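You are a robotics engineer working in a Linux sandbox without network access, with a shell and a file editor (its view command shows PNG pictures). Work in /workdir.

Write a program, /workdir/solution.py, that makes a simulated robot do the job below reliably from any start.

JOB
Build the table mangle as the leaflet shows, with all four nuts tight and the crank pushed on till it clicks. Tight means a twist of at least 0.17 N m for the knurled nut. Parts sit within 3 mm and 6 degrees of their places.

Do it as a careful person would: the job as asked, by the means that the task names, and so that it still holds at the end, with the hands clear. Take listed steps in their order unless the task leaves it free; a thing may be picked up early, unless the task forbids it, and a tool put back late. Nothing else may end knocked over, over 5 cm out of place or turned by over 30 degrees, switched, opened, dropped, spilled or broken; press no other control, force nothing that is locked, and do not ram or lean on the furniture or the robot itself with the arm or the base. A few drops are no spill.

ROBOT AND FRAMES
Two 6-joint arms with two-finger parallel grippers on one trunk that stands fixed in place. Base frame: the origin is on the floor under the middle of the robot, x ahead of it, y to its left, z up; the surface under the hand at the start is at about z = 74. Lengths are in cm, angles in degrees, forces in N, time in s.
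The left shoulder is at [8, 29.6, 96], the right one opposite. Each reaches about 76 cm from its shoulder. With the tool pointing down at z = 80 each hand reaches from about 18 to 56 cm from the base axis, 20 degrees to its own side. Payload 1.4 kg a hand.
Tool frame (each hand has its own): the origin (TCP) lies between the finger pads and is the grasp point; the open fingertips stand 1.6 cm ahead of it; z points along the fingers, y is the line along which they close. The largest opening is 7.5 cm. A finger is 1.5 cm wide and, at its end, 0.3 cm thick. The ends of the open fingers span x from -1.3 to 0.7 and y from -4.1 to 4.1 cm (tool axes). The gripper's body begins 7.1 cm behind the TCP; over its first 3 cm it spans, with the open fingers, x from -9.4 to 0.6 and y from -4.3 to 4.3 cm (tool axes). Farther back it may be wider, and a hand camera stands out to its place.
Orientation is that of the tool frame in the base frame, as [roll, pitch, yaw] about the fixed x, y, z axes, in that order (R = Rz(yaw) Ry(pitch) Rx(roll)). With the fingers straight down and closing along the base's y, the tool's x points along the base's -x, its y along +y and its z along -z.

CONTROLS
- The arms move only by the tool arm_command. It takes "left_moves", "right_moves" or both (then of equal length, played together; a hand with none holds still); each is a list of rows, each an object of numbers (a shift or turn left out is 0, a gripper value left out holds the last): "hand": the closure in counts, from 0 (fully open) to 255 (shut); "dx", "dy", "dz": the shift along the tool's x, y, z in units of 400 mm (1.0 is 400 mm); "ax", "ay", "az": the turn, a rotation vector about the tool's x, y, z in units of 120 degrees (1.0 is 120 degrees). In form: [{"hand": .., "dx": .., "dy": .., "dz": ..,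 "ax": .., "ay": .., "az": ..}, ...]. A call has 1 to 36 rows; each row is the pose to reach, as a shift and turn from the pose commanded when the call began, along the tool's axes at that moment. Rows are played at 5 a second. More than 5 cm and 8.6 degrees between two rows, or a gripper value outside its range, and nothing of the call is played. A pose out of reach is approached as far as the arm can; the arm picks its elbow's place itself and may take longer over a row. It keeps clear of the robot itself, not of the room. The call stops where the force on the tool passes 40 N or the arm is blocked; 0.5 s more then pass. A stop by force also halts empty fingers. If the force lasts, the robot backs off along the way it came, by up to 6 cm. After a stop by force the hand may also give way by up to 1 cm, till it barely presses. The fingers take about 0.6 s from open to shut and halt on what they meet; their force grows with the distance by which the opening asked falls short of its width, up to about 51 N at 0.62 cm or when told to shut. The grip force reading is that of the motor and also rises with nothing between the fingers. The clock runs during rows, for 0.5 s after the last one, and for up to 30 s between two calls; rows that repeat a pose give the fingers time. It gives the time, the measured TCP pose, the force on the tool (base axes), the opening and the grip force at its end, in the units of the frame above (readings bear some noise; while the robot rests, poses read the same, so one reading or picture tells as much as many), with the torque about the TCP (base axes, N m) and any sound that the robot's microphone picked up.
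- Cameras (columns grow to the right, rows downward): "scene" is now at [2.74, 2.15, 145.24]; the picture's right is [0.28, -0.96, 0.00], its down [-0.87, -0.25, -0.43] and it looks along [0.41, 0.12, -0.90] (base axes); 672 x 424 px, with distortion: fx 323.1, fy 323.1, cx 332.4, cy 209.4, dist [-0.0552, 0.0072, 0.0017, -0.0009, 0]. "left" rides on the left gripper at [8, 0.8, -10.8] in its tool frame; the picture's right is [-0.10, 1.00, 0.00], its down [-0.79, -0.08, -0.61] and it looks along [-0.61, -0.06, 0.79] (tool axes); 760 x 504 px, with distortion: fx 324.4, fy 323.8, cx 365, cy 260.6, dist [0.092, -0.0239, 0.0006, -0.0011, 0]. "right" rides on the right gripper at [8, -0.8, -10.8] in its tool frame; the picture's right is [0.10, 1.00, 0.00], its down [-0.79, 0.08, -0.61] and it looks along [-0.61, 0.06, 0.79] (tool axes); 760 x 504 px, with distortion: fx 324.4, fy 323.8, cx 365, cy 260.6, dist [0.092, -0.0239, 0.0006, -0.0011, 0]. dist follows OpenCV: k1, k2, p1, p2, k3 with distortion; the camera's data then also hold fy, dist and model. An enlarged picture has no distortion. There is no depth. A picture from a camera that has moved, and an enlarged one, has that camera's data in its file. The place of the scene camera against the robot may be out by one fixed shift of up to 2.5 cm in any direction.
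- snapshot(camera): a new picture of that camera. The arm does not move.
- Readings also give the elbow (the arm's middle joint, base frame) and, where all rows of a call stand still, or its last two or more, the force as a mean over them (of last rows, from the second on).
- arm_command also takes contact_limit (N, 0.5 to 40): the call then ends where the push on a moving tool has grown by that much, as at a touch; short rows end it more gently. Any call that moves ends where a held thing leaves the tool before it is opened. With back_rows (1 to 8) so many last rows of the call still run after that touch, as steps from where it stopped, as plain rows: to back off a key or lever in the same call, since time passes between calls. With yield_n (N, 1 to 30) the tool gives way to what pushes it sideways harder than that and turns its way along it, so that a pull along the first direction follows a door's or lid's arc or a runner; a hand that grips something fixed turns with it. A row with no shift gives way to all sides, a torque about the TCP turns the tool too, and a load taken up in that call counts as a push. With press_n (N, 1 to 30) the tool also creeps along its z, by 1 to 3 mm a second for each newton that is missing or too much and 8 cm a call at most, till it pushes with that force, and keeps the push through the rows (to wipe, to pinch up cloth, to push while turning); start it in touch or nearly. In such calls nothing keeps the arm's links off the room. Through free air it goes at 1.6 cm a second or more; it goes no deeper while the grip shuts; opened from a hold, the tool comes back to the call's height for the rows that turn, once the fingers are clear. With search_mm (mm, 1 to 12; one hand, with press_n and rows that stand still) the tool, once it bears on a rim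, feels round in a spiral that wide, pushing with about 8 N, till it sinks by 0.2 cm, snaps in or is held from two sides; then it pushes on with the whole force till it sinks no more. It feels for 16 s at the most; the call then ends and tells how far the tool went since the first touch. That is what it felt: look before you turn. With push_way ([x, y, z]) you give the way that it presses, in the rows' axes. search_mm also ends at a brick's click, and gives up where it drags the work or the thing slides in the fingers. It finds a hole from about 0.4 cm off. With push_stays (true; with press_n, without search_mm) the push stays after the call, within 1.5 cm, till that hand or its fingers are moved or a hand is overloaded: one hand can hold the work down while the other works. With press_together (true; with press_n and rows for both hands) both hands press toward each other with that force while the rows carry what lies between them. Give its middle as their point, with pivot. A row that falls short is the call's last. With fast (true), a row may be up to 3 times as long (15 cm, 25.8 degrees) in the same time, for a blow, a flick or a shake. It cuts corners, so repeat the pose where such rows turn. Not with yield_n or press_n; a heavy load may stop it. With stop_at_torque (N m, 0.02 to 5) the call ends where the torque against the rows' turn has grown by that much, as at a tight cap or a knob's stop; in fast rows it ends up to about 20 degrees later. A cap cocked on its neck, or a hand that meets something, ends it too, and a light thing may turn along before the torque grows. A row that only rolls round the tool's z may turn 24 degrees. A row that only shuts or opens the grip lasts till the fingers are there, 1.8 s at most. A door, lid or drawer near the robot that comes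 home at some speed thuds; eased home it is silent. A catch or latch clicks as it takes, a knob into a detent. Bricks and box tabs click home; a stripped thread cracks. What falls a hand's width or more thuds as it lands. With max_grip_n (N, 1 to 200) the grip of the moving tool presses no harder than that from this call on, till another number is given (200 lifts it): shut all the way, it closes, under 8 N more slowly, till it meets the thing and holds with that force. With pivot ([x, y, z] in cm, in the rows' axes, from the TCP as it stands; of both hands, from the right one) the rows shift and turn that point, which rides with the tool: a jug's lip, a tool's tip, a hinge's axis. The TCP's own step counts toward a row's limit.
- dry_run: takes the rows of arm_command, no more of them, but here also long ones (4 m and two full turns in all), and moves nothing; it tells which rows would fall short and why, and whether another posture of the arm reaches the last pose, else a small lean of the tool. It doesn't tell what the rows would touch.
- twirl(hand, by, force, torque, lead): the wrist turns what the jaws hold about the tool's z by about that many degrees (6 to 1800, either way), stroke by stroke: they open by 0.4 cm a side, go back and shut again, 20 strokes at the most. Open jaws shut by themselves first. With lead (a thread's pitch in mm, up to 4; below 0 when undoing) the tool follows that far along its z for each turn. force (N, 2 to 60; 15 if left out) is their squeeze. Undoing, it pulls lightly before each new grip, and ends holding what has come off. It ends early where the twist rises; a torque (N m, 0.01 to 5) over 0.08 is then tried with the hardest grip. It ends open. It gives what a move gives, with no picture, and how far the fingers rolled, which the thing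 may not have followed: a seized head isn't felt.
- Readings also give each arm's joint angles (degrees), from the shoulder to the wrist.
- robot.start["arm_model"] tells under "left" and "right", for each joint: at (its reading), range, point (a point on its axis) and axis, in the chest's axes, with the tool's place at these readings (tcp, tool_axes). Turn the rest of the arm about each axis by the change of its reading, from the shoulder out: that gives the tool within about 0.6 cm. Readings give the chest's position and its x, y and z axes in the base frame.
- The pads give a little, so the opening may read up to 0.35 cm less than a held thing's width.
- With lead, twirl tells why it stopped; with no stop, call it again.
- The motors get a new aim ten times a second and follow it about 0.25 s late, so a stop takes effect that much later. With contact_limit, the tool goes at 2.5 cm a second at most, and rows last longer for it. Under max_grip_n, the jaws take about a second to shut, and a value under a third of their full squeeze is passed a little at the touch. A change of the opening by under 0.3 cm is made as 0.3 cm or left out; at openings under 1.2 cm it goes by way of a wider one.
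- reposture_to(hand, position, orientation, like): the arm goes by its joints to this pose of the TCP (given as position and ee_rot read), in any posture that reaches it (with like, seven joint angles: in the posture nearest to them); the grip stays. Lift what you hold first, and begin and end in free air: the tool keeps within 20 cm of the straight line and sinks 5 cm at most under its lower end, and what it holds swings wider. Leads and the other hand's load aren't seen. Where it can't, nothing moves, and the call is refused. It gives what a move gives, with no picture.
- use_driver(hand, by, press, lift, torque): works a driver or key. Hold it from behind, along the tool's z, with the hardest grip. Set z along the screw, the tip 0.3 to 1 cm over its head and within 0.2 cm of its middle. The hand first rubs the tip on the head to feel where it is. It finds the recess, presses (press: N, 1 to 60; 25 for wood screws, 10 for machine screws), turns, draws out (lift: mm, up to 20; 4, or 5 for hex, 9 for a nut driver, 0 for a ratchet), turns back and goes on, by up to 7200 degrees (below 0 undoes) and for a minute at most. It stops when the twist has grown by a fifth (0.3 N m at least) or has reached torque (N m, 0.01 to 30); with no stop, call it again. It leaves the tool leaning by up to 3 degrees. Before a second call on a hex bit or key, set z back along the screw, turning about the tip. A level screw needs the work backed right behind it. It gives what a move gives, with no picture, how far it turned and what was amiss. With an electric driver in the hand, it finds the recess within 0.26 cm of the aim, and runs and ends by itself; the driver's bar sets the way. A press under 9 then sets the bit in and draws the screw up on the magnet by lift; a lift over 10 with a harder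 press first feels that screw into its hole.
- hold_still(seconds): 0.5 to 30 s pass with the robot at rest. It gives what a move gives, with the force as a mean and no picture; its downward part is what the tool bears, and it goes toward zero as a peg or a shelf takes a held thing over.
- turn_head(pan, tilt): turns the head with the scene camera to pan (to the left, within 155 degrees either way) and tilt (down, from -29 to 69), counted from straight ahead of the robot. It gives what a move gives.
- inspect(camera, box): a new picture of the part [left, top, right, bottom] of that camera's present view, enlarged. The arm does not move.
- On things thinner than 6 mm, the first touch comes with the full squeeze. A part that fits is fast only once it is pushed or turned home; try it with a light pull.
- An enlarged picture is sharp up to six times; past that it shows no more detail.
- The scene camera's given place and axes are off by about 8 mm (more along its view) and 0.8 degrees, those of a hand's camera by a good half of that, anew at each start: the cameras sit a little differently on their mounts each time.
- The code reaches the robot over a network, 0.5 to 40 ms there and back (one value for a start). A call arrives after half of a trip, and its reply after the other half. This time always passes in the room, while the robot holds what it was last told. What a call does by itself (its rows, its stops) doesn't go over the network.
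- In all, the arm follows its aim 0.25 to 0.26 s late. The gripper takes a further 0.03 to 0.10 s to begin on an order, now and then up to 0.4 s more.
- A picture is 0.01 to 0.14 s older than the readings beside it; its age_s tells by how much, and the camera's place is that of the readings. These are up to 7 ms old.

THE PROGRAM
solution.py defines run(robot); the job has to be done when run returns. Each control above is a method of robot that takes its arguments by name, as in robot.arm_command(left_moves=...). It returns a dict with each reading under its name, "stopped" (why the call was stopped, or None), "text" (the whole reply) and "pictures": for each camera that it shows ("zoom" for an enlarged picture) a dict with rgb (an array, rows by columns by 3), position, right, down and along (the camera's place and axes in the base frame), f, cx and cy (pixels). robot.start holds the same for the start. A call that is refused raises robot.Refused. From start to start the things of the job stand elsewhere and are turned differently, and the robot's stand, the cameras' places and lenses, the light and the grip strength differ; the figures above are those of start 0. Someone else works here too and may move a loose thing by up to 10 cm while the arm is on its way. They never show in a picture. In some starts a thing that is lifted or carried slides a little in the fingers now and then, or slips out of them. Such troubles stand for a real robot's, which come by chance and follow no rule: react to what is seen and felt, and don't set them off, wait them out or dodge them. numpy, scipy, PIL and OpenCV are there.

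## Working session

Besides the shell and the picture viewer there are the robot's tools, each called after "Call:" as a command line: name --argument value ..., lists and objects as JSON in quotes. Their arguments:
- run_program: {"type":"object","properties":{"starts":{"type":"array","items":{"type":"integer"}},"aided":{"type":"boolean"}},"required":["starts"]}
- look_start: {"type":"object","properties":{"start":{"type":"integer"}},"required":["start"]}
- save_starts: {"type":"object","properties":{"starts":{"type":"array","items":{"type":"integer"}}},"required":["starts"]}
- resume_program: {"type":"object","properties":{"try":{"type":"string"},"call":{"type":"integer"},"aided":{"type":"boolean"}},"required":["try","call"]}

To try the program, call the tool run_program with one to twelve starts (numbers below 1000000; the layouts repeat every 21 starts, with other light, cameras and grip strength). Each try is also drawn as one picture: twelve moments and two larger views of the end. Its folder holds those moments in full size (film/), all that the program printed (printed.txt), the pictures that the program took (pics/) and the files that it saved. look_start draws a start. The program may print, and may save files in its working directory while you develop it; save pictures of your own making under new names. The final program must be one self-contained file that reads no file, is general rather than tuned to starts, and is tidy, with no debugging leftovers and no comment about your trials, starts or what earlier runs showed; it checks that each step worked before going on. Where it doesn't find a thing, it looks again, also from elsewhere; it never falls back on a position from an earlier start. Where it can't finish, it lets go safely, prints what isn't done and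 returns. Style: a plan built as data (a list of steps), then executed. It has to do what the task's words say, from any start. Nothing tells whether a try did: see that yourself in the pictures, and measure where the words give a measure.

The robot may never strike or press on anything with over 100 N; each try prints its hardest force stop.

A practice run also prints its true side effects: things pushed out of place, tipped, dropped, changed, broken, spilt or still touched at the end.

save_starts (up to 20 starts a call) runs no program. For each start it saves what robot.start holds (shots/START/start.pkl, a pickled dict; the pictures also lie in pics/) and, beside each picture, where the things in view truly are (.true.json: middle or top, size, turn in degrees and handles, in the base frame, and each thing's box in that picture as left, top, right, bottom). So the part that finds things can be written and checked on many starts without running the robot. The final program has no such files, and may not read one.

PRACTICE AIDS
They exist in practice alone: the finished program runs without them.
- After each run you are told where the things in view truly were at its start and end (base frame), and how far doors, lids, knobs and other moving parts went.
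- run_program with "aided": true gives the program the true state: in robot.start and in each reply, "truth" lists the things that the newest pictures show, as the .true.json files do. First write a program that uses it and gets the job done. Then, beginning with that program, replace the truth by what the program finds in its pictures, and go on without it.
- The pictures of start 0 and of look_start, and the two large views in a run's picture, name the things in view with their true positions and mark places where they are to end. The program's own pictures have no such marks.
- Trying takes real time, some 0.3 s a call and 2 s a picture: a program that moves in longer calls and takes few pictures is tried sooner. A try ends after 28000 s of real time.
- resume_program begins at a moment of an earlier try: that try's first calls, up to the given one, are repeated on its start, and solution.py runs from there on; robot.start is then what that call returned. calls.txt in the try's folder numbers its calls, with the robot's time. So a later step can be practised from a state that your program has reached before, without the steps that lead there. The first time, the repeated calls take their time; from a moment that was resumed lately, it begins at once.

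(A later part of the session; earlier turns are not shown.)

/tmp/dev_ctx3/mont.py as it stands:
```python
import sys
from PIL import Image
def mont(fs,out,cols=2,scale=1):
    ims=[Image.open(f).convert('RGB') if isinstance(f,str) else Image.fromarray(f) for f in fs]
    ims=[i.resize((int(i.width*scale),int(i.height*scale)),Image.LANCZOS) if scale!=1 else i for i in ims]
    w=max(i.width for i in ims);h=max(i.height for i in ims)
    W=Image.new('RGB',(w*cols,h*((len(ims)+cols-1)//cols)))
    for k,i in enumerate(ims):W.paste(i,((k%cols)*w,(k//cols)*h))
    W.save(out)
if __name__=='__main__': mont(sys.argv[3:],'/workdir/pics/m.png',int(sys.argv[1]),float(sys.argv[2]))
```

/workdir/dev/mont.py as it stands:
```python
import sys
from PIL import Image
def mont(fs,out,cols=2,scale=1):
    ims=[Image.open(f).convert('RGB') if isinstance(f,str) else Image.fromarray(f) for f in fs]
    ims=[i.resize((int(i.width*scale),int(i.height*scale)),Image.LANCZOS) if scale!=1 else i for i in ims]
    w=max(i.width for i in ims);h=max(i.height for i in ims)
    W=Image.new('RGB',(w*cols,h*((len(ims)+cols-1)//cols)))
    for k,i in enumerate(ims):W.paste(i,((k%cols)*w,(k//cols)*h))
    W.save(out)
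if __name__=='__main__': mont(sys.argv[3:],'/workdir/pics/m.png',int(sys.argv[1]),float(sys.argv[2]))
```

View /workdir/pics/m.png

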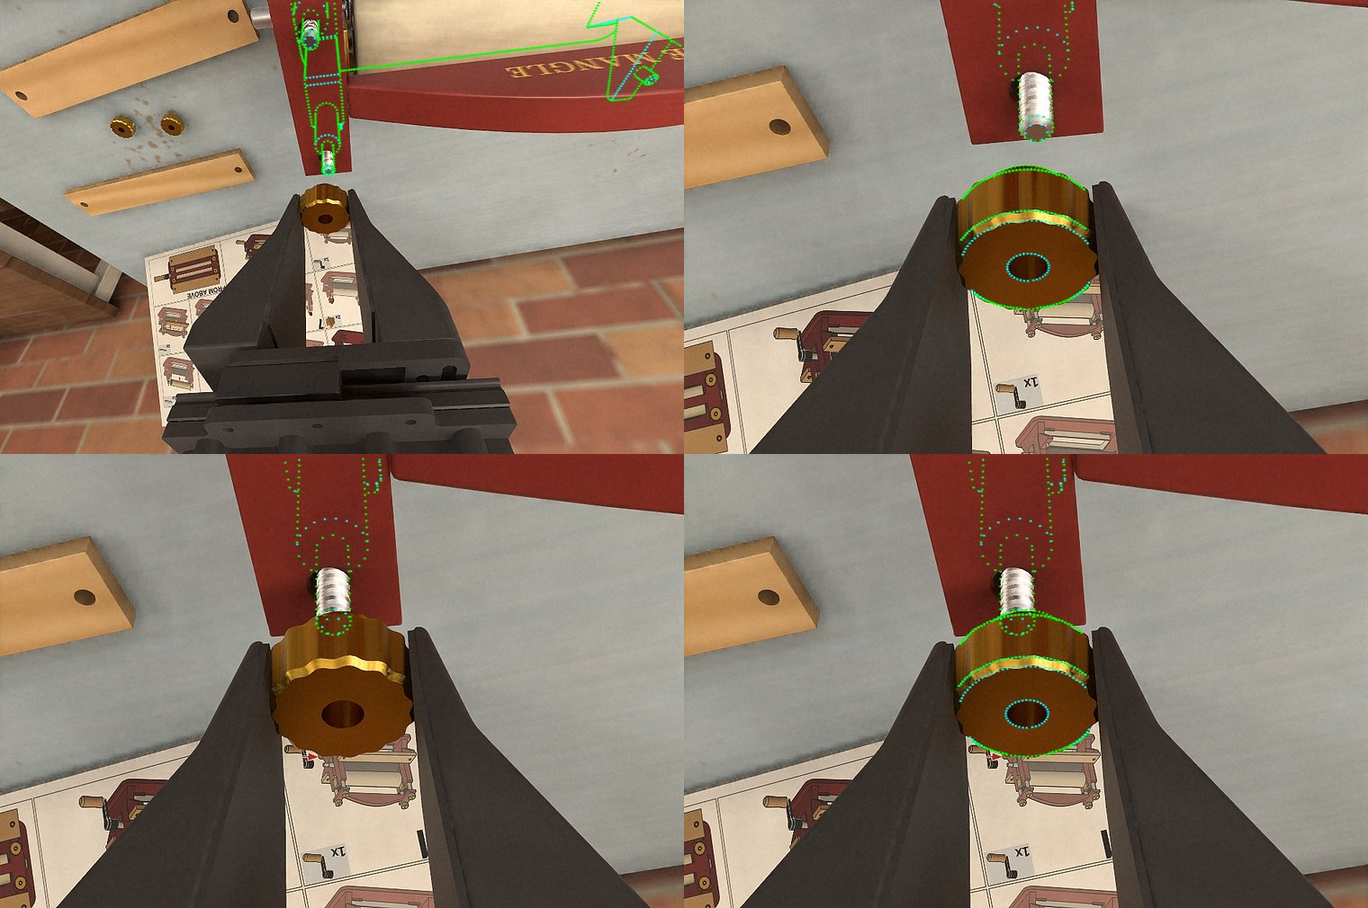

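```bash
cd /workdir/dev; cat see.py find.py
```

```text
from arm import *

# ---------------------------------------------------------------- finding things in pictures

# Least and greatest brightness, redness, yellowness and hue of each paint, counted from those of the table.
PAINTS = {'table': ((-0.9, -0.07, -0.09, -9), (0.6, 0.045, 0.055, 9)),
          'red': ((-1.9, 0.62, 0.2, 0), (0, 1.5, 0.8, 0.8)),
          'black': ((-3, -0.1, -0.15, -9), (-0.6, 0.28, 0.28, 9)),
          'steel': ((-3, -0.1, -0.15, -9), (-0.42, 0.24, 0.3, 9)),
          'cream': ((-0.7, 0, 0.04, 0), (0.7, 0.22, 0.32, 9)),
          'white': ((-0.6, 0.015, 0.025, 0), (0.7, 0.19, 0.21, 9)),
          'pine': ((-0.5, 0.12, 0.28, 0), (0.5, 0.35, 0.56, 9)),
          'oak': ((-0.9, 0.3, 0.4, 1.1), (0.2, 0.55, 0.75, 2)),
          'brown': ((-2, 0.25, 0.2, 0.74), (-0.25, 0.7, 0.8, 1.2)),
          'brass': ((-2, -0.1, 0.48, 1.9), (0.6, 0.75, 2.5, 99))}
PALE = ('table', 'white', 'cream')


def level(T):
    """x, y and yaw of a pose."""
    return np.array([T[0, 3], T[1, 3], heading(T[:, 0])])


def on_table(place):
    return shift(place[0], place[1], TABLE) @ turn_z(place[2])


def raised(T, height):
    return shift(z=height) @ T


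def at_height(view, shape, T, height):
    """A pose slid along the line of sight till the shape's middle is at some height."""
    ray = apply(T, shape.centre) - view.T[:3, 3]
    return shift(*ray * ((height - view.T[2, 3]) / ray[2] - 1)) @ T


def best_fit(views, shape, starts, hold, tolerance, cover=(), keep=6, fine=0.06):
    """Fits a shape from the most promising starting poses. Returns the score, the pose and its information."""
    if len(starts) > keep:
        starts = sorted(starts, key=lambda T: -edge_score(views, shape, T, tolerance, cover, 120)[0])[:keep]
    reaches = np.geomspace(3 * tolerance, 2.5 * fine, 4)
    fits = [fit_pose(views, shape, T, reaches, (T, hold), cover, 300)[0] for T in starts]
    k = int(np.argmax([edge_score(views, shape, T, fine, cover)[0] for T in fits])) if len(fits) > 1 else 0
    T, information = fit_pose(views, shape, fits[k], (2.5 * fine, 1.7 * fine), (starts[k], hold), cover, 900)
    return edge_score(views, shape, T, fine, cover)[0], T, information


def stitch(wide, pictures, f=880.):
    """One sharp view from enlarged parts of a wide picture, evened out in brightness."""
    views, whole = [View(p) for p in pictures], View(wide)
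    lo = np.min([-v.c * f / v.f for v in views], 0)
    size = tuple(int(n) for n in np.max([(v.size - 1 - v.c) * f / v.f for v in views], 0) - lo)
    total, weight = np.zeros(size[::-1] + (3,), np.float32), np.zeros(size[::-1], np.float32)
    glare = np.zeros(size[::-1], bool)
    for v in views:
        uv = np.stack(np.meshgrid(*[np.arange(10, n - 10, 6.) for n in v.size]), -1)
        a = sample(cv2.blur(v.rgb, (7, 7)), uv) + 1.
        b = sample(cv2.blur(whole.rgb, (3, 3)), (uv - v.c) * whole.f / v.f + whole.c) + 1.
        usable = (np.maximum(a, b).max(-1) < 245) & (a.min(-1) > 40)
        gain = np.float32(0.85 * (np.median((b / a)[usable], 0) if usable.sum() > 50 else 1))
        M = np.c_[np.eye(2) * f / v.f, -lo - v.c * f / v.f]
        inset = cv2.distanceTransform(np.pad(v.valid[1:-1, 1:-1], 1), cv2.DIST_L1, 3)
        w = cv2.warpAffine(inset.clip(0, 20) ** 2, M, size)
        total += cv2.warpAffine(v.rgb, M, size, flags=cv2.INTER_CUBIC, borderMode=cv2.BORDER_REPLICATE) * w[..., None] * gain
        weight += w
        glare |= cv2.warpAffine(v.glare.astype(np.uint8), M, size) > 0
    rgb = (total / np.maximum(weight, 1e-3)[..., None]).clip(0, 255).astype(np.uint8)
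    view = View(dict(pictures[0], rgb=rgb, f=f, cx=-lo[0], cy=-lo[1]))
    view.valid, view.glare = (weight > 0.5).astype(np.uint8), glare
    return view


def table_grid(step, lo=(-25, -75), hi=(105, 115)):
    x, y = np.meshgrid(np.arange(lo[0], hi[0], step), np.arange(lo[1], hi[1], step), indexing='ij')
    return np.stack([x, y, 0 * x + TABLE], -1)


def lookup(image, uv):
    ij = np.round(uv).astype(int)
    return image[..., np.clip(ij[..., 1], 0, image.shape[-2] - 1), np.clip(ij[..., 0], 0, image.shape[-1] - 1)]


class Scan:
    """A view made ready for searching: colours against the table's, and edges sorted by direction."""

    def __init__(self, view, region, tint=None):
        """region holds points that lie mostly on the table; tint is the table's colour in this camera, if known."""
        self.view, self.eye = view, view.T[:3, 3]
        self.hidden = view.valid == 0
        for shape, T, _ in view.cover:
            self.hide(shape, T, 4)
        uv = view.project(region)
        uv = uv[view.inside(uv) & ~lookup(self.hidden, uv)]
        tones = lookup(view.tones(1.2).transpose(2, 0, 1), uv).T if len(uv) > 30 else view.tones(1.2)[::4, ::4].reshape(-1, 3)
        bright = np.percentile(tones[:, 0], 80)
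        tones = tones[tones[:, 0] >= bright - 0.7]
        bare = tones[tones[:, 2] <= (np.percentile(tones[:, 2], 10) if tint is None else tint[1]) + 0.05]
        self.white = np.median(bare, 0) if len(bare) > 0.04 * len(tones) else np.r_[bright + 0.15, tint]
        if tint is not None:
            self.white[1:] = (self.white[1:] + tint) / 2
        tones = view.tones(1.2) - self.white
        self.tones = np.dstack([tones, tones[..., 2] / np.maximum(tones[..., 1], 0.1)])
        self._paints, self._ridges = {}, {}

    def hide(self, shape, T, grow=2):
        self.hidden |= cv2.dilate(self.view.mask(shape, T), disc(grow)) > 0

    def scale(self, point):
        """Pixels per centimetre at a point."""
        return self.view.f / max(3., apply(inv(self.view.T), point)[2])

    def paint(self, name):
        if name not in self._paints:
            mask = (cv2.inRange(self.tones, *PAINTS[name]) > 0) | (self.view.glare & (name in PALE))
            if name == 'steel':
                width = int(5 * self.scale(self.view.on_plane(self.view.size / 2, TABLE)))
                mask &= cv2.morphologyEx(self.tones[..., 0].copy(), cv2.MORPH_BLACKHAT, np.ones((width, width))) > 0.35
            self._paints[name] = mask
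        return self._paints[name]

    def keep_to(self, outline):
        """Hides what lies beyond an outline on the table."""
        size = self.view.size
        uv = np.stack(np.meshgrid(np.arange(0, size[0], 4.), np.arange(0, size[1], 4.)), -1)
        beyond = inset(outline, self.view.on_plane(uv + 1.5, TABLE)) < 0.4
        self.hidden |= beyond.repeat(4, 0).repeat(4, 1)[:size[1], :size[0]]

    def ridges(self, pixels):
        """For eight directions, the strength of the best edge within so many pixels."""
        pixels = max(1, round(pixels))
        if pixels not in self._ridges:
            image = self.view.tones(1.2)
            gx, gy = cv2.Sobel(image, -1, 1, 0, scale=0.25), cv2.Sobel(image, -1, 0, 1, scale=0.25)
            xx, yy, xy = (gx * gx).sum(2), (gy * gy).sum(2), (gx * gy).sum(2)
            strength, angle = (xx + yy) / (xx + yy + 0.1 ** 2), np.arctan2(2 * xy, xx - yy)
            self._ridges[pixels] = np.array([
                cv2.dilate((255 * strength * np.maximum(np.cos(angle - k * np.pi / 4), 0) ** 2).astype(np.uint8), disc(pixels))
                for k in range(8)])
        return self._ridges[pixels]

    def table(self):
        """The outline of the table's top, as far as it shows."""
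        grid = table_grid(0.5)
        uv = self.view.project(grid)
        bare = lookup(self.paint('table') & ~self.hidden, uv) & self.view.inside(uv)
        _, labels, sizes, _ = cv2.connectedComponentsWithStats(cv2.morphologyEx(bare.astype(np.uint8), cv2.MORPH_OPEN, disc(3)))
        areas = np.r_[0, sizes[1:, cv2.CC_STAT_AREA]]
        near = np.unique(labels[cv2.dilate((labels == np.argmax(areas)).astype(np.uint8), np.ones((81, 81))) > 0])
        return cv2.convexHull(grid[np.isin(labels, near[areas[near] > 400])][:, :2].astype(np.float32))[:, 0]

    def candidates(self, kind, spots, tolerance, count, tip):
        """The poses of a kind, standing on some spots, whose outline and paint agree best with the picture."""
        view, shape, found = self.view, kind.shape, []
        paint = np.where(self.hidden, 0.55, self.paint(kind.paint)).astype(np.float32)
        solids = [s for s in shape.solids if s.tag not in ('shaft', 'handle', 'stud', 'spacer', 'peg')]
        rng = np.random.default_rng(0)
        weights = np.array([np.prod(np.sort(np.ptp(s.corners, axis=0))[1:]) for s in solids])
        inner = np.array([0.3 * s.corners.mean(0) + 0.7 * rng.dirichlet(np.full(len(s.corners), 0.1)) @ s.corners
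                          for s in rng.choice(solids, 24, p=weights / weights.sum())])
        patches = np.unique(np.floor(spots[:, :2] / max(10, shape.radius)), axis=0, return_inverse=True)[1].ravel()
        for rest in kind.rests:
            for yaw in kind.yaws(rest, min(20., math.degrees(1.6 * tolerance / shape.radius))):
                R = set_down(shape, tip @ turn_z(yaw) @ rest)
                share = lookup(paint, view.project(spots[:, None] + apply(R, inner))).mean(1)
                for patch in np.unique(patches[share > 0.5]):
                    k = np.nonzero((share > 0.5) & (patches == patch))[0]
                    middle = spots[k].mean(0)
                    index = shape.outline(apply(inv(R), self.eye - middle))[0]
                    index = index[np.linspace(0, len(index) - 1, 70).astype(int)]
                    points = apply(R, shape.points[index])
                    step = view.project(middle + points + 0.05 * shape.tangents[index] @ R[:3, :3].T) - view.project(middle + points)
                    direction = np.round(np.arctan2(step[:, 0], -step[:, 1]) * 8 / np.pi).astype(int) % 8
                    ij = np.clip(view.project(spots[k, None] + points).round(), 0, view.size - 1).astype(int)
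                    edges = self.ridges(tolerance * self.scale(spots.mean(0)))[direction, ij[..., 1], ij[..., 0]] / 255
                    score = np.where(self.hidden[ij[..., 1], ij[..., 0]], 0.4, edges).mean(1) * (0.5 + share[k] / 2)
                    if kind.small:
                        uv = view.project(middle + points)
                        rays = circle(1, n=16)
                        rim = uv[np.argmax(uv @ rays.T, 0)] + rays * 0.45 * self.scale(middle) - view.project(middle)
                        score *= 1 - 0.8 * lookup(paint, view.project(spots[k, None]) + rim).mean(1)
                    found += [(score[i], shift(*spots[k[i]]) @ R) for i in np.argsort(-score)[:1 if kind.small else 2]]
        chosen = []
        for _, T in sorted(found, key=lambda f: -f[0]):
            if len(chosen) < count and not any(likeness(kind, T, U) < 3.5 * tolerance for U in chosen):
                chosen.append(T)
        return chosen

    def agreement(self, kind, T, tolerance):
        """How well a kind at a pose explains the edges and the paint in the picture (0 to 1), and how much of it shows."""
        view, shape = self.view, kind.shape
        M, t = inv(view.T) @ T, Trace(view, shape, T, 2.5 * tolerance)
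        whole = len(shape.outline(inv(M)[:3, 3])[0])
        if t.n < 10:
            return 0., 0.
        shown = ~lookup(self.hidden, t.uv)
        weights = (0.5 + 0.5 * t.contour) * shown
        edges = weights @ t.support(M, max(1., tolerance * t.scale)) / max(weights.sum(), 1.)
        mask = view.mask(shape, T)
        x, y, w, h = cv2.boundingRect(cv2.dilate(mask, np.ones((31, 31))))
        mask, paint, open_ = (a[y:y + h, x:x + w] for a in (mask, self.paint(kind.paint), ~self.hidden))
        within, rim = (mask > 0) & open_, (cv2.dilate(mask, disc(min(15, 0.5 * t.scale))) > mask) & open_
        fill, spill = paint[within].sum() / (within.sum() + 1), paint[rim].sum() / (rim.sum() + 1)
        return edges ** (0.6 if kind is PAN else 1) * min(1., fill / 0.6) * max(0., 1 - 1.5 * spill * kind.small), shown.mean() * min(1., t.n / min(whole, 500))

    def best(self, kind, spots, tolerance, count, tip=np.eye(4), height=0.1, tilt=0.5):
        """Things of a kind that may stand on some spots, the likeliest first."""
        things = []
        for T in self.candidates(kind, spots, tolerance, count, tip):
            hold = stiffness((1 + height, 1 + height, height), (tilt, tilt, 10), pose(T[:3, :3].T, kind.shape.centre))
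            fine = max(0.04, 1.1 / self.scale(T[:3, 3]))
            T = best_fit([self.view], kind.shape, [T], hold, tolerance * 0.7, fine=fine)[1]
            score, shown = self.agreement(kind, T, fine)
            things.append(Thing(kind, T, score * min(1., 0.4 + shown) if shown > 0.25 else 0.))
        return sorted(things, key=lambda t: -t.score)

    def blobs(self, paint):
        """Places where a patch of some paint stands that may be a small part."""
        mask = self.paint(paint) & ~self.hidden
        mask = cv2.morphologyEx(cv2.morphologyEx(mask.astype(np.uint8), cv2.MORPH_CLOSE, disc(2)), cv2.MORPH_OPEN, disc(2.5))
        depth = cv2.GaussianBlur(cv2.distanceTransform(mask, cv2.DIST_L2, 3), (0, 0), 2)
        peaks = np.argwhere((depth == cv2.dilate(depth, disc(8))) & (depth > 2))
        peaks = peaks[np.argsort(-depth[tuple(peaks.T)])]
        out = []
        for (v, u), point in zip(peaks, self.view.on_plane(peaks[:, ::-1], TABLE + 1.3)):
            if 0.22 < depth[v, u] / self.scale(point) < 2 and all(np.linalg.norm(point - other) > 1.9 for other in out):
                out.append(point)
        return out[:14]


def true_level(view, things):
    """The pose of a camera, corrected in height and tilt so that some things lie flat on the table."""
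    eye = shift(*view.T[:3, 3])
    information, pull = stiffness((0.01, 0.01, 2), (1, 1, 0.01)), np.zeros(6)
    for thing in things:
        T, known = fit_pose([view], thing.shape, thing.T, (0.5, 0.3, 0.2), (thing.T, stiffness(3, 5)), most=900)
        rest = min((on_table(level(T @ inv(R))) @ R for R in thing.kind.rests), key=lambda U: gap(U, T)[1])
        upright = adjoint(pose(rest))[2:5]
        weight = np.linalg.inv(upright @ np.linalg.inv(known) @ upright.T + np.diag([0.08, 0.004, 0.004]) ** 2)
        J = upright @ adjoint(inv(T) @ eye)
        information, pull = information + J.T @ weight @ J, pull + J.T @ weight @ upright @ untwist(inv(T) @ rest)
    return eye @ twist(np.linalg.solve(information, pull)) @ inv(eye) @ view.T


def inset(outline, points):
    """How far points lie inside a convex outline."""
    sides = unit(np.roll(outline, -1, 0) - outline)
    normals = sides[:, ::-1] * (-1, 1)
    normals *= np.sign(normals[0] @ (outline.mean(0) - outline[0]))
    return (points[..., :2] @ normals.T - (outline * normals).sum(1)).min(-1)


def seat_misread(view, T):
    """Whether the shading of a wooden bearing shows its round seat on the face that the pose has flat, or the other way."""
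    eye = apply(inv(T), view.T[:3, 3])
    ys, height = np.linspace(-0.62, 0.62, 13), WOOD_HEIGHT * (eye[2] > 0)
    if abs(unit(eye - (0, 0, height))[2]) < 0.45:
        return False
    patch = np.array([[(x, y, height) for x in np.linspace(-0.8, 0.8, 9)] for y in ys])
    light = np.log(sample(view.rgb.sum(2, dtype=np.float32), view.project(apply(T, patch))).mean(1) + 10)
    bend = np.std(light - np.polyval(np.polyfit(ys, light, 1), ys))
    trace('seat', height, bend * 100, light.std() * 100)  #DEV
    return bend < 0.012 and light.std() < 0.06 if height else bend > 0.035


def likeness(kind, A, B):
    """How far apart the corners of a kind lie in two poses, its symmetry allowed for."""
    corners = np.array([kind.shape.lo, kind.shape.hi, np.r_[kind.shape.lo[0], kind.shape.hi[1:]]])
    return np.linalg.norm(apply(A @ kind.turns, corners) - apply(B, corners), axis=2).max(1).min()
from see import *

# ---------------------------------------------------------------- what is where

TABLE_MIDDLE = table_grid(1, (30, -20), (62, 65)).reshape(-1, 3)
ON_CRADLE = 0.9


class Stock:
    """The things that have been found, and the table that they lie on."""

    def __init__(self):
        self.things, self.outline = [], None
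        self.grid = table_grid(1.)
        self.seen = np.zeros(self.grid.shape[:2], bool)

    def of_kind(self, *kinds):
        return [t for t in self.things if t.kind in kinds]

    def missing(self, kinds=PARTS):
        return [kind for kind in kinds if len(self.of_kind(kind)) < kind.count]

    @property
    def frame(self):
        return self.of_kind(FRAME)[0]

    def set_frame(self, T):
        self.frame.T = T
        for thing in self.things:
            if thing.place is not None:
                thing.T = T @ thing.place

    def carry(self, T):
        """Moves the whole map."""
        for thing in self.things:
            thing.T = T @ thing.T
        self.outline = apply(T, section(self.outline, 2, TABLE))[:, :2]

    def cover(self, thing):
        """The things that may hide parts of a thing."""
        return [(t.shape, t.T, 0.05) for t in self.things
                if t is not thing and np.linalg.norm(t.centre - thing.centre) < t.shape.radius + thing.shape.radius + 12]

    def ground(self, points):
        """Points set down on the table, or on the flat things that lie there."""
        out = np.array(points, float)
        out[..., 2] = TABLE
        for thing in self.of_kind(PEG_BOARD, BOARD, CRADLE, FRAME):
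            if thing.place is None:
                corners = thing.shape.solids[0].corners
                over = (np.abs(apply(inv(thing.T), out)[..., :2]) < corners.max(0)[:2]).all(-1)
                out[..., 2] = np.where(over, np.maximum(out[..., 2], thing.T[2, 3] + corners[:, 2].max()), out[..., 2])
        return out

    def screen(self, scan, *without):
        """Hides the known things in a scan, but for the flat ones that others may lie on."""
        for thing in self.things:
            if thing not in without and (thing.kind not in (BOARD, PEG_BOARD) or thing.place is not None):
                scan.hide(thing.shape, thing.T, 0.25 * scan.scale(thing.centre))

    def find_large(self, scan, kind, height=0.1):
        """Adds the missing things of one kind that a scan shows."""
        step = 1.4 if kind is LEAFLET else 0.7
        spots = table_grid(step).reshape(-1, 3)
        spots = spots[inset(self.outline, spots) > -3]
        uv = scan.view.project(spots + (0, 0, 1 if kind is FRAME else kind.shape.centre[2]))
        reach = 3 * scan.scale(scan.view.on_plane(scan.view.size / 2, TABLE)) if kind in (CRANK, RAIL) else 3
        painted = cv2.morphologyEx((scan.paint(kind.paint) & ~scan.hidden).astype(np.uint8), cv2.MORPH_OPEN, disc(2.5))
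        spots = spots[(lookup(cv2.dilate(painted, np.ones((int(2 * reach),) * 2)), uv) > 0) & scan.view.inside(uv, -100)]
        if kind in (DRIVE_ROLLER, TOP_ROLLER):
            spots = spots + (0, 0, ON_CRADLE)
        found = scan.best(kind, spots, 0.7 * step, 7 + kind.count, height=height) if len(spots) else []
        trace('large', kind.name, *[t.score for t in found[:4]])  #DEV
        for thing in found:
            apart = all(np.linalg.norm(thing.centre - t.centre) > 4 for t in self.things if t.kind is not CRADLE)
            if kind in self.missing([kind]) and thing.score > 0.3 and apart:
                self.things.append(thing)
                if kind not in (BOARD, PEG_BOARD):
                    scan.hide(thing.shape, thing.T, 0.25 * scan.scale(thing.centre))
                if kind is TOP_ROLLER and self.of_kind(DRIVE_ROLLER) and self.missing([CRADLE]):
                    middle = (thing.T[:3, 3] + self.of_kind(DRIVE_ROLLER)[0].T[:3, 3]) / 2
                    self.things.append(Thing(CRADLE, on_table([middle[0], middle[1], heading(thing.T[:, 0])])))
                    scan.hide(CRADLE.shape, self.things[-1].T, 0.8 * scan.scale(middle))

    def sunk(self, thing):
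        """How deep a thing reaches into the table or the flat things on it."""
        points = apply(thing.T, thing.shape.points[::7])
        flats = [t for t in self.of_kind(PEG_BOARD, BOARD) if t.place is None]
        return max([TABLE - points[:, 2].min()] + [-t.shape.distance(apply(inv(t.T), points)).min() for t in flats])

    def identify(self, scan, paint, point, spread, count=3):
        """The small part of some paint that fits best near a point: lying level, or else tipped on an edge."""
        steps = np.arange(-spread, spread + 0.01, 0.2)
        spots = self.ground(point + np.array([(a, b, 0) for a in steps for b in steps]))
        around = section(circle(1.8 + spread / 2), 2, 0)
        uphill = (self.ground(point + around)[:, 2] - TABLE) @ around
        found = []
        for kind in [kind for kind in PARTS if kind.small and kind.paint == paint]:
            for height in np.unique(spots[:, 2].round(1)):
                found += [(t.score, t) for t in scan.best(kind, spots[spots[:, 2].round(1) == height], 0.2, count, height=0.01, tilt=0.3)]
            if np.linalg.norm(uphill) > 0.5 and kind is not SPRING and max(found, default=(0,), key=lambda f: f[0])[0] < 0.72:
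                for angle in (14, 30):
                    tip = pose(rot(unit(np.cross(uphill, (0, 0, 1))) * math.radians(angle)))
                    found += [(t.score - 0.06, t) for t in scan.best(kind, spots * (1, 1, 0) + (0, 0, TABLE), 0.2, count, tip, 0.1, 10)]
        return max(found, key=lambda f: f[0] - 0.15 * (self.sunk(f[1]) > 0.35), default=(0, None))[1]

    def find_small(self, scan, enlarge=None):
        """Adds the missing small parts that a scan shows; enlarge gives a closer scan of a place."""
        found = []
        for paint in sorted({kind.paint for kind in self.missing() if kind.small}):
            for point in scan.blobs(paint):
                thing = self.identify(scan, paint, point, 1.)
                if thing and thing.score > 0.15 and enlarge:
                    thing = self.identify(enlarge(thing.centre), paint, thing.centre, 0.6, 3)
                found += [thing] if thing else []
        found.sort(key=lambda t: -t.score)
        trace('small', *['%s %.2f' % (t.kind.name[:3], t.score) for t in found])  #DEV
        for thing in found:
            apart = all(np.linalg.norm(thing.centre - t.centre) > 1.7 for t in self.things if t.kind.small)
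            if self.missing([thing.kind]) and thing.score > 0.3 and apart:
                self.things.append(thing)
```

```bash
cd /workdir; ./L 037_start30 1104 1138; ./L 037_start37 748 762;  ./L 037_start33 763 798 ' (small) '; ./L 037_start33 680 762 ' (frame|side|refine) '
```

```text
c1104 STATE 19 t=2027 real=3045
c1104 STEP 21 fit crank
c1104 legs crank 1 6.43 left leans 30.16 30.22 [52.35 57.91 75.29] [46.78 25.88 82.33]
c1107 refine crank .65 [-.12 -.27 .19] 1.04 #274
c1107 confirm crank .65
c1110 refine crank .68 [.01 -.03 -.05] .13 #275
c1112 gripped crank 2.48 59.80 [-.14 -.18 -.13 .17 -.07 -.11]
c1116 frame 0 [-.54 -.55 0 -.25 .22 0] #276
c1116 TROUBLE the frame is not where it was
c1119 rest 0 (0.19 .33)
c1121 held crank .70 [.11 .02 .17 .11 .08 .19] #277
c1124 legs crank 1 6.41 left leans 30 30.22 [57.00 34.00 75.28] [46.78 25.88 82.33]
c1127 refine crank .65 [-.16 .29 .16] 2.76 #278
c1127 confirm crank .67
c1130 refine crank .68 [-.03 0 -.09] .21 #279
c1132 gripped crank 2.48 60 [-.05 .01 0 .17 -.26 -.15]
c1135 rest 0 (0.19 .27)
c1137 frame 0 [-.54 -.55 0 -.25 .22 0] #280
c1137 TROUBLE the frame is not where it was
c748 STATE 19 t=1188 real=1759
c748 STEP 21 fit crank
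c748 legs crank 1 4.45 left leans 20.08 20.08 [50.90 61.61 75.30] [39.08 6.01 82.13]
c751 refine crank .67 [.09 .11 .21] .57 #197
c751 confirm crank .68
c754 refine crank .69 [.01 -.04 -.05] .14 #198
c756 gripped crank 2.51 53.10 [-.07 .02 .11 0 -.03 -.25]
c761 frame 0 [-.52 -.48 0 .13 .08 0] #199
c761 TROUBLE the frame is not where it was
c763 STATE 19 t=1252 real=1855
c763 STEP 21 fit crank
c763 legs crank 1 6.25 left leans 30.06 29.95 [56.75 63.11 75.30] [32.24 7.18 82.19]
c767 refine crank .16 [-.62 -.93 .02] 7.99 #193
c767 confirm crank .06
c767 TROUBLE the crank is no longer where it was
c782 small
c782 missing #194
c782 legs crank 1 4.69 left leans 25.09 24.95 [59.07 55.27 75.47] [32.24 7.18 82.19]
c786 refine crank .62 [1.12 -.17 -.13] .65 #195
c786 confirm crank .65
c789 refine crank .64 [.16 -.24 .02] .43 #196
c791 gripped crank 2.49 57.90 [.04 -.02 -.01 .09 .13 -.33]
c797 frame 0 [-.49 -.51 0 -.03 -.05 0] #197
c797 TROUBLE the frame is not where it was
c680 STATE 12 t=1157 real=1714
c680 STEP 19 fit feed board
c680 legs feed board 1 3.31 left leans 14.97 14.94 [39.59 -12.15 74.57] [43.36 20.33 83.09]
c684 confirm feed board .87
c689 gripped feed board 4.73 58.10 [-.04 .10 .05 -.05 .04 .13]
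c695 held feed board .65 [-.44 -.02 -.13 -.07 1.16 -.25] #170
c695   ERR feed board [.08 -.09 .26] tilt 1.42 [0, 0]
c695 align feed board 8.50 .63 [-.08 .01 8.77 .09 1.07 -.46] 
c701 held feed board .60 [-1.27 -.01 .30 .16 .32 -.06] #172
c701   ERR feed board [.26 -.73 .04] tilt .45 [1, 0]
c701 align feed board 2.70 1.48 [-.12 .58 2.55 -.44 -.39 -3.64] 
c707 held feed board .57 [-1.27 0 .30 .21 .42 -.02] #174
c707   ERR feed board [.01 -.53 .09] tilt .47 [1, 0]
c707 align feed board 1.85 .47 [.13 -.25 1.90 .29 -.17 .81] 
c711 held feed board .71 [-1.22 -.01 .29 .14 .39 -.01] #176
c711   ERR feed board [.43 -.92 .06] tilt .22 [1, 0]
c711 align feed board 1.85 .95 [-.33 .23 1.87 -.17 -.15 -1.64] 
c717 held feed board .57 [-1.22 0 .29 .22 .45 -.01] #178
c717   ERR feed board [.03 -.62 .01] tilt .15 [1, 0]
c717 align feed board 1.85 .88 [.21 -.45 1.82 -.27 -.07 1.69] 
c723 held feed board .73 [-1.23 -.01 .30 .17 .44 .01] #180
c723   ERR feed board [.42 -.86 .08] tilt .53 [1, 0]
c723 align feed board 1.85 .86 [-.37 .37 1.79 .22 -.06 -1.56] 
c728 lower .95 [-.02 -.01 1.41 -.10 .06 -.09] [1.20 -.30 12.40]
c732 held feed board .58 [-.32 0 .02 .10 .62 0] #182
c732   ERR feed board [.02 -.28 .05] tilt .43 [0, 0]
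c732 align feed board 2.72 1.67 [.22 -.78 2.66 .33 .17 3.64] 
c738 held feed board .60 [-.36 -.01 .04 .08 .71 0] #184
c738   ERR feed board [-.03 -.23 -.13] tilt .10 [0, 0]
c738 align feed board 1.85 .21 [-.06 -.21 1.78 -.17 .26 .01] 
c742 held feed board .59 [-.33 -.01 .03 .08 .68 -.01] #186
c742   ERR feed board [.05 -.35 .10] tilt .09 [0, 0]
c742 align feed board 1.85 .50 [-.17 .01 1.91 -.18 .09 -1.00] 
c746 held feed board .59 [-.22 0 .01 .20 .50 -.02] #188
c746   ERR feed board [.01 -.26 .05] tilt .13 [0, 0]
c746 align feed board 1.85 .45 [-.06 -.27 1.86 -.10 -.12 .64] 
c750 held feed board .59 [-.22 -.01 0 .14 .53 -.03] #190
c750   ERR feed board [.01 -.23 .10] tilt .36 [0, 0]
c750 align feed board 1.85 .09 [-.10 .12 1.81 .28 -.08 .05] 
c751 lower .95 [-.04 .08 1.20 .07 .26 .01] [.60 .70 .20]
c756 lower .95 [.03 .04 1.08 -.02 .25 -.02] [-.30 .30 2.40]
c757 lower .58 [.02 .04 .76 .07 .26 -.09] [.10 1.10 4.80]
c761 fitted feed board .64 [-.09 .06 .81 .33 3.37 -.07] #192
c762   TRUE feed board [.02 7.31 9.80] -179.00 tilt 3 [8.40 11.20]
```

```bash
cd /workdir/dev; rm -f ../pics/m.png; d=../runs/037_start33/dbg; python3 mont.py 3 0.6 $d/170.jpg $d/172.jpg $d/176.jpg $d/190.jpg ../runs/037_start30/dbg/276.jpg ../runs/037_start37/dbg/199.jpg; cat look.py
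```

```text
from find import *

# ---------------------------------------------------------------- looking round

SCENE_TILES = [[x, y, x + 240, y + 151] for y in (0, 136, 273) for x in (0, 216, 432)]
LANDMARKS = (FRAME, BOARD, RAIL, PEG_BOARD, TOP_ROLLER, DRIVE_ROLLER)
LARGE = (RAIL, DRIVE_ROLLER, TOP_ROLLER, BOARD, PEG_BOARD, PAN, CRANK)
UNKNOWN_TABLE = Shape([box(16, 100, -70, 110, TABLE, TABLE + STUD_TOP + 1)])


class Lookout(Stock):
    """The robot's cameras and the arms that carry them."""

    def __init__(self, robot):
        super().__init__()
        self.robot, self.rng = robot, np.random.default_rng(1)
        self.left, self.right = self.arms = Arm(robot, 'left'), Arm(robot, 'right')
        self.left.other, self.right.other = self.right, self.left
        self.scene = self.scene_tint = self.last_place = None
        self.scene_fix, self.sightings = np.eye(4), []

    def relief(self, *without):
        if not self.things:
            return Relief([(UNKNOWN_TABLE, np.eye(4))])
        out = list(without) + [arm.held for arm in self.arms]
        return Relief([(t.shape, t.T) for t in self.things if t not in out])

    def carry(self, T):
        super().carry(T)
        self.scene_fix = T @ self.scene_fix
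        self.sightings = [(arm, q, T @ seen, root) for arm, q, seen, root in self.sightings]

    def park(self, arm, swing=115):
        swing *= SIDES[arm.side]
        T = tool(swing, 8, 0, foot(arm.side) + apply(turn_z(swing), (21, 0, 5)))
        if gap(arm.T, T)[0] > 3:
            arm.travel(T, self.relief())

    def go(self, arm, T, opening=None, relief=None):
        """Takes an arm to a pose, with the other one out of its way."""
        other = arm.other
        if np.linalg.norm(other.balls()[:, None] - np.linspace(foot(arm.side), T[:3, 3], 6), axis=2).min() < 28:
            self.park(other, 45)
        arm.travel(T, relief or self.relief(), opening)

    def scene_view(self, points=None, spare=2.):
        """The whole scene in a sharp picture, or the part of it that shows some points."""
        if points is None:
            self.scene = self.robot.snapshot(camera='scene')['pictures']['scene']
            view = stitch(self.scene, [self.robot.inspect(camera='scene', box=b)['pictures']['zoom'] for b in SCENE_TILES])
        else:
            area = picture_box(self.scene, apply(inv(self.scene_fix @ View(self.scene).T), points), spare)
            view = View(self.robot.inspect(camera='scene', box=area)['pictures']['zoom'])
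        view.T, view.cover = self.scene_fix @ view.T, [(ROBOT_BODY, np.eye(4), 0.5)] + self.left.bulk() + self.right.bulk()
        return view

    def scan(self, view, point, tint, *without, detail=22.):
        """Makes a view of the table near a point ready for a search for unknown things."""
        steps = np.arange(-1, 1, 0.02) * 0.6 * view.size[0] / view.f * np.linalg.norm(view.T[:3, 3] - point)
        region = np.array([(point[0] + a, point[1] + b, TABLE) for a in steps for b in steps])
        scan = Scan(view.shrunk(detail * np.linalg.norm(view.T[:3, 3] - point) / view.f), region, tint)
        self.screen(scan, *without)
        return scan

    def map_table(self):
        """Finds the table and the large things on it with the scene camera."""
        for arm in self.arms:
            self.park(arm)
        ahead = heading(self.robot.start['pictures']['scene']['along'])
        for pan in (ahead, 20., 45., -5.):
            self.robot.turn_head(pan=float(pan), tilt=58.)
            view = self.scene_view()
            view.cover, self.things = [], []
            scan = Scan(view, TABLE_MIDDLE)
            self.outline, self.scene_tint = scan.table(), scan.white[1:]
            for kind in (FRAME, LEAFLET, BOARD, PEG_BOARD, RAIL):
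                self.find_large(scan, kind, 1.5)
            if self.of_kind(FRAME):
                break
        else:
            self.things = []
            raise Trouble('the frame is not to be seen')
        for _ in range(2):
            T = true_level(view, self.things) @ inv(view.T)
            self.carry(T)
            view.T = T @ view.T
        self.things, scan = [], Scan(view, TABLE_MIDDLE)
        for kind in (FRAME, LEAFLET):
            self.find_large(scan, kind)
        shown = scan.table()
        scan.keep_to(shown)
        self.outline = cv2.boxPoints(cv2.minAreaRect(shown)).astype(float)
        for kind in LARGE:
            self.find_large(scan, kind)
        trace('map', *[t.kind.name for t in self.things], view=view, items=[(t.shape, t.T) for t in self.things])  #DEV
        if not self.of_kind(FRAME):
            self.things = []
            raise Trouble('the frame is not to be seen')

    def take_in(self, scan, enlarge, farthest):
        """Adds the missing things that a scan shows, and notes the bare table in it."""
        for kind in self.missing(LARGE):
            self.find_large(scan, kind, 0.3)
        self.find_small(scan, enlarge)
        low, high = scan.view.project(self.grid), scan.view.project(self.grid + (0, 0, 2))
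        self.seen |= (scan.view.inside(low, 8) & scan.view.inside(high, 8) & ~lookup(scan.hidden, low) &
                      (np.linalg.norm(self.grid - scan.eye, axis=-1) < farthest))
        trace('missing', *[k.name for k in self.missing()], view=scan.view, items=[(t.shape, t.T) for t in self.things])  #DEV

    def survey(self):
        """Checks the map against the scene camera and looks for what is missing."""
        for arm in self.arms:
            self.park(arm)
        view = self.scene_view()
        scan = Scan(view, TABLE_MIDDLE, self.scene_tint)
        self.screen(scan)
        scan.keep_to(self.outline)
        self.take_in(scan, lambda point: self.scan(self.scene_view(point[None]), point, self.scene_tint), 150)

    def viewpoints(self, arm, points, near, far, margin=3., n=4000):
        """Reachable tool poses from which the camera sees most of some points, with their joint angles."""
        u, middle = self.rng.uniform, points.mean(0)
        outward = heading(middle - foot(arm.side))
        R = (spin(2, np.radians(outward + u(-115, 115, n))) @ spin(1, np.radians(u(-42, 25, n))) @
             spin(0, np.radians(u(-25, 25, n))) @ TOOL_DOWN[:3, :3])
        aim = apply(arm.mount, unit(np.c_[u(-0.3, 0.3, n), u(-0.3, 0.5, n), np.ones(n)]) * u(near, far, (n, 1)))
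        T = np.tile(np.eye(4), (n, 1, 1))
        T[:, :3, :3], T[:, :3, 3] = R, middle - (R @ aim[..., None])[..., 0]
        q, room = arm.joints(T)
        T, q = T[room > 5], q[room > 5]
        ok = arm.free(q, self.relief(), FULL_OPENING, margin, shy=False)
        T, q = T[ok][:300], q[ok][:300]
        camera = View(arm.camera, arm.mount)
        uv = camera.pixels(apply(inv(T @ arm.mount), points))
        seen = camera.inside(uv, 15) & (lookup(camera.mask(hand(FULL_OPENING)[0], np.eye(4)), uv) == 0)
        eyes = np.repeat((T @ arm.mount)[:, :3, 3], len(points), 0)
        for shape, U in [(ROBOT_BODY, np.eye(4))] + [(t.shape, t.T) for t in self.things if not t.kind.small]:
            if shape.distance(apply(inv(U), points)).mean() > 0.3:
                X = apply(inv(U), np.tile(points, (len(T), 1)))
                seen &= ~shape.blocks(X, apply(inv(U), eyes), 0.2).reshape(seen.shape)
        share = seen.mean(1)
        ok = (share > 0.85 * share.max(initial=0)) & (share > 0.2)
        return T[ok], q[ok]

    def visit(self, points, near, far, arms=None):
        """Brings a hand's camera to where it looks down on some points. Returns the arm, or None."""
        middle = points.mean(0)
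        for arm in arms or sorted(self.arms, key=lambda a: np.linalg.norm(middle - foot(a.side)) - 8 * (a is self.left)):
            for stretch in (1, 1.6):
                T, q = self.viewpoints(arm, points, near, far * stretch) if arm.held is None else ([], [])
                if len(T):
                    rays = (T @ arm.mount)[:, :3, 3] - middle
                    cost = (np.abs(unit(rays)[:, 2] - 0.82) * 200 + np.linalg.norm(rays, axis=1) * 2 +
                            np.abs(q - arm.q)[:, 3:].max(1) / 4)
                    self.go(arm, T[np.argmin(cost)], FULL_OPENING)
                    return arm
        return None

    def sweep(self, kinds, near=None, looks=10):
        """Looks with the hands' cameras at the unseen parts of the table till some kinds are all found."""
        reach = np.min([np.linalg.norm((self.grid - foot(side))[..., :2], axis=-1) for side in SIDES], 0)
        open_ = (inset(self.outline, self.grid) > -3) & (reach < 70) & (self.relief().under(self.grid, 0.6) < TABLE + 1.3)
        for _ in range(looks):
            wanted = self.missing(kinds)
            unseen = open_ & ~self.seen
            if not wanted or not unseen.any():
                break
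            likely = [near] if near is not None else [t.centre for t in self.things if t.kind.small == wanted[0].small]
            distance = np.linalg.norm(self.grid[:, :, None, :2] - np.array(likely + [foot('left')])[:, :2], axis=-1)
            weight = unseen * (0.02 + np.exp(-distance[..., :max(1, len(likely))].min(-1) / (8 if wanted[0].small else 25)))
            weight = cv2.GaussianBlur(weight, (0, 0), 3 if wanted[0].small else 6) * unseen
            middle = self.grid.reshape(-1, 3)[np.argmax(weight)]
            patch = unseen & (np.linalg.norm(self.grid - middle, axis=-1) < 10)
            points = self.grid[patch][::max(1, patch.sum() // 25)] + (0, 0, 1)
            open_ &= np.linalg.norm(self.grid - middle, axis=-1) > 5
            arm = self.visit(points, 22, 30)
            if arm:
                view = arm.look(points, 5 if wanted[0].small else 14)
                self.take_in(self.scan(view, middle, arm.tint, detail=13),
                             lambda point: self.scan(arm.look(point[None], 3.5), point, arm.tint), 50)

    def sight(self, arm, thing, spread):
        """Finds a landmark although the camera may point some degrees wrong, and learns the arm's errors from it."""
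        view = arm.look(apply(thing.T, thing.shape.corners), 1 + spread / 2)
        eye = shift(*view.T[:3, 3])
        grid = np.arange(-spread, spread + 0.1, 1.5)
        starts = [eye @ pose(rot(view.T[:3, :3] @ np.radians([a, b, 0]))) @ inv(eye) @ thing.T for a in grid for b in grid]
        score, T, information = best_fit([view], thing.shape, starts, stiffness(2, 3), 0.45, self.cover(thing))
        trace('sight', arm.side, thing.kind.name, score, gap(T, thing.T), view=view, items=[(thing.shape, T)])  #DEV
        if score < 0.42:
            return False
        A = adjoint(inv(view.tool) @ T)
        doubt = A @ (np.linalg.inv(information) + np.linalg.inv(stiffness(0.12, 0.25))) @ A.T
        root = np.linalg.cholesky(np.linalg.inv(doubt + np.linalg.inv(stiffness(0.08, 0.2)))).T
        self.sightings.append((arm, view.q, thing.T @ inv(T) @ view.tool, root))
        if arm.tint is None:
            arm.tint = Scan(view, table_grid(0.5).reshape(-1, 3)).white[1:]
        self.carry(fit_errors(self.arms, self.sightings))
        return True

    def calibrate(self, arm, count):
        """Looks at landmarks from poses spread over the arm's reach."""
        marks = [t for t in self.of_kind(*LANDMARKS) if np.linalg.norm((t.centre - foot(arm.side))[:2]) < 62 or t is self.frame]
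        for _ in range(count + 4):
            known = [s[1] for s in self.sightings if s[0] is arm]
            if len(known) >= count:
                break
            options = []
            for thing in [self.frame] if len(known) < 2 else self.rng.permutation(marks)[:3]:
                skin = apply(thing.T, thing.kind.skin[::len(thing.kind.skin) // 20])
                T, q = self.viewpoints(arm, skin, 20, 34 if known and thing is not self.frame else 55, 3. if known else 7.)
                apart = np.linalg.norm((q[:, None] - np.array(known + [arm.q])) * (2, 1, 1, 1, 1.5, 0.7), axis=2).min(1)
                options += [(a - np.abs(p - arm.q).max() / 5, U, thing) for a, U, p in zip(apart, T, q)]
            if options:
                _, T, thing = max(options, key=lambda o: o[0])
                self.go(arm, T, FULL_OPENING)
                self.sight(arm, thing, 3 if len(known) > 1 else 9)
        if sum(s[0] is arm for s in self.sightings) < count / 2:
            raise Trouble(f'the {arm.side} camera does not find the things that the scene camera shows')
```

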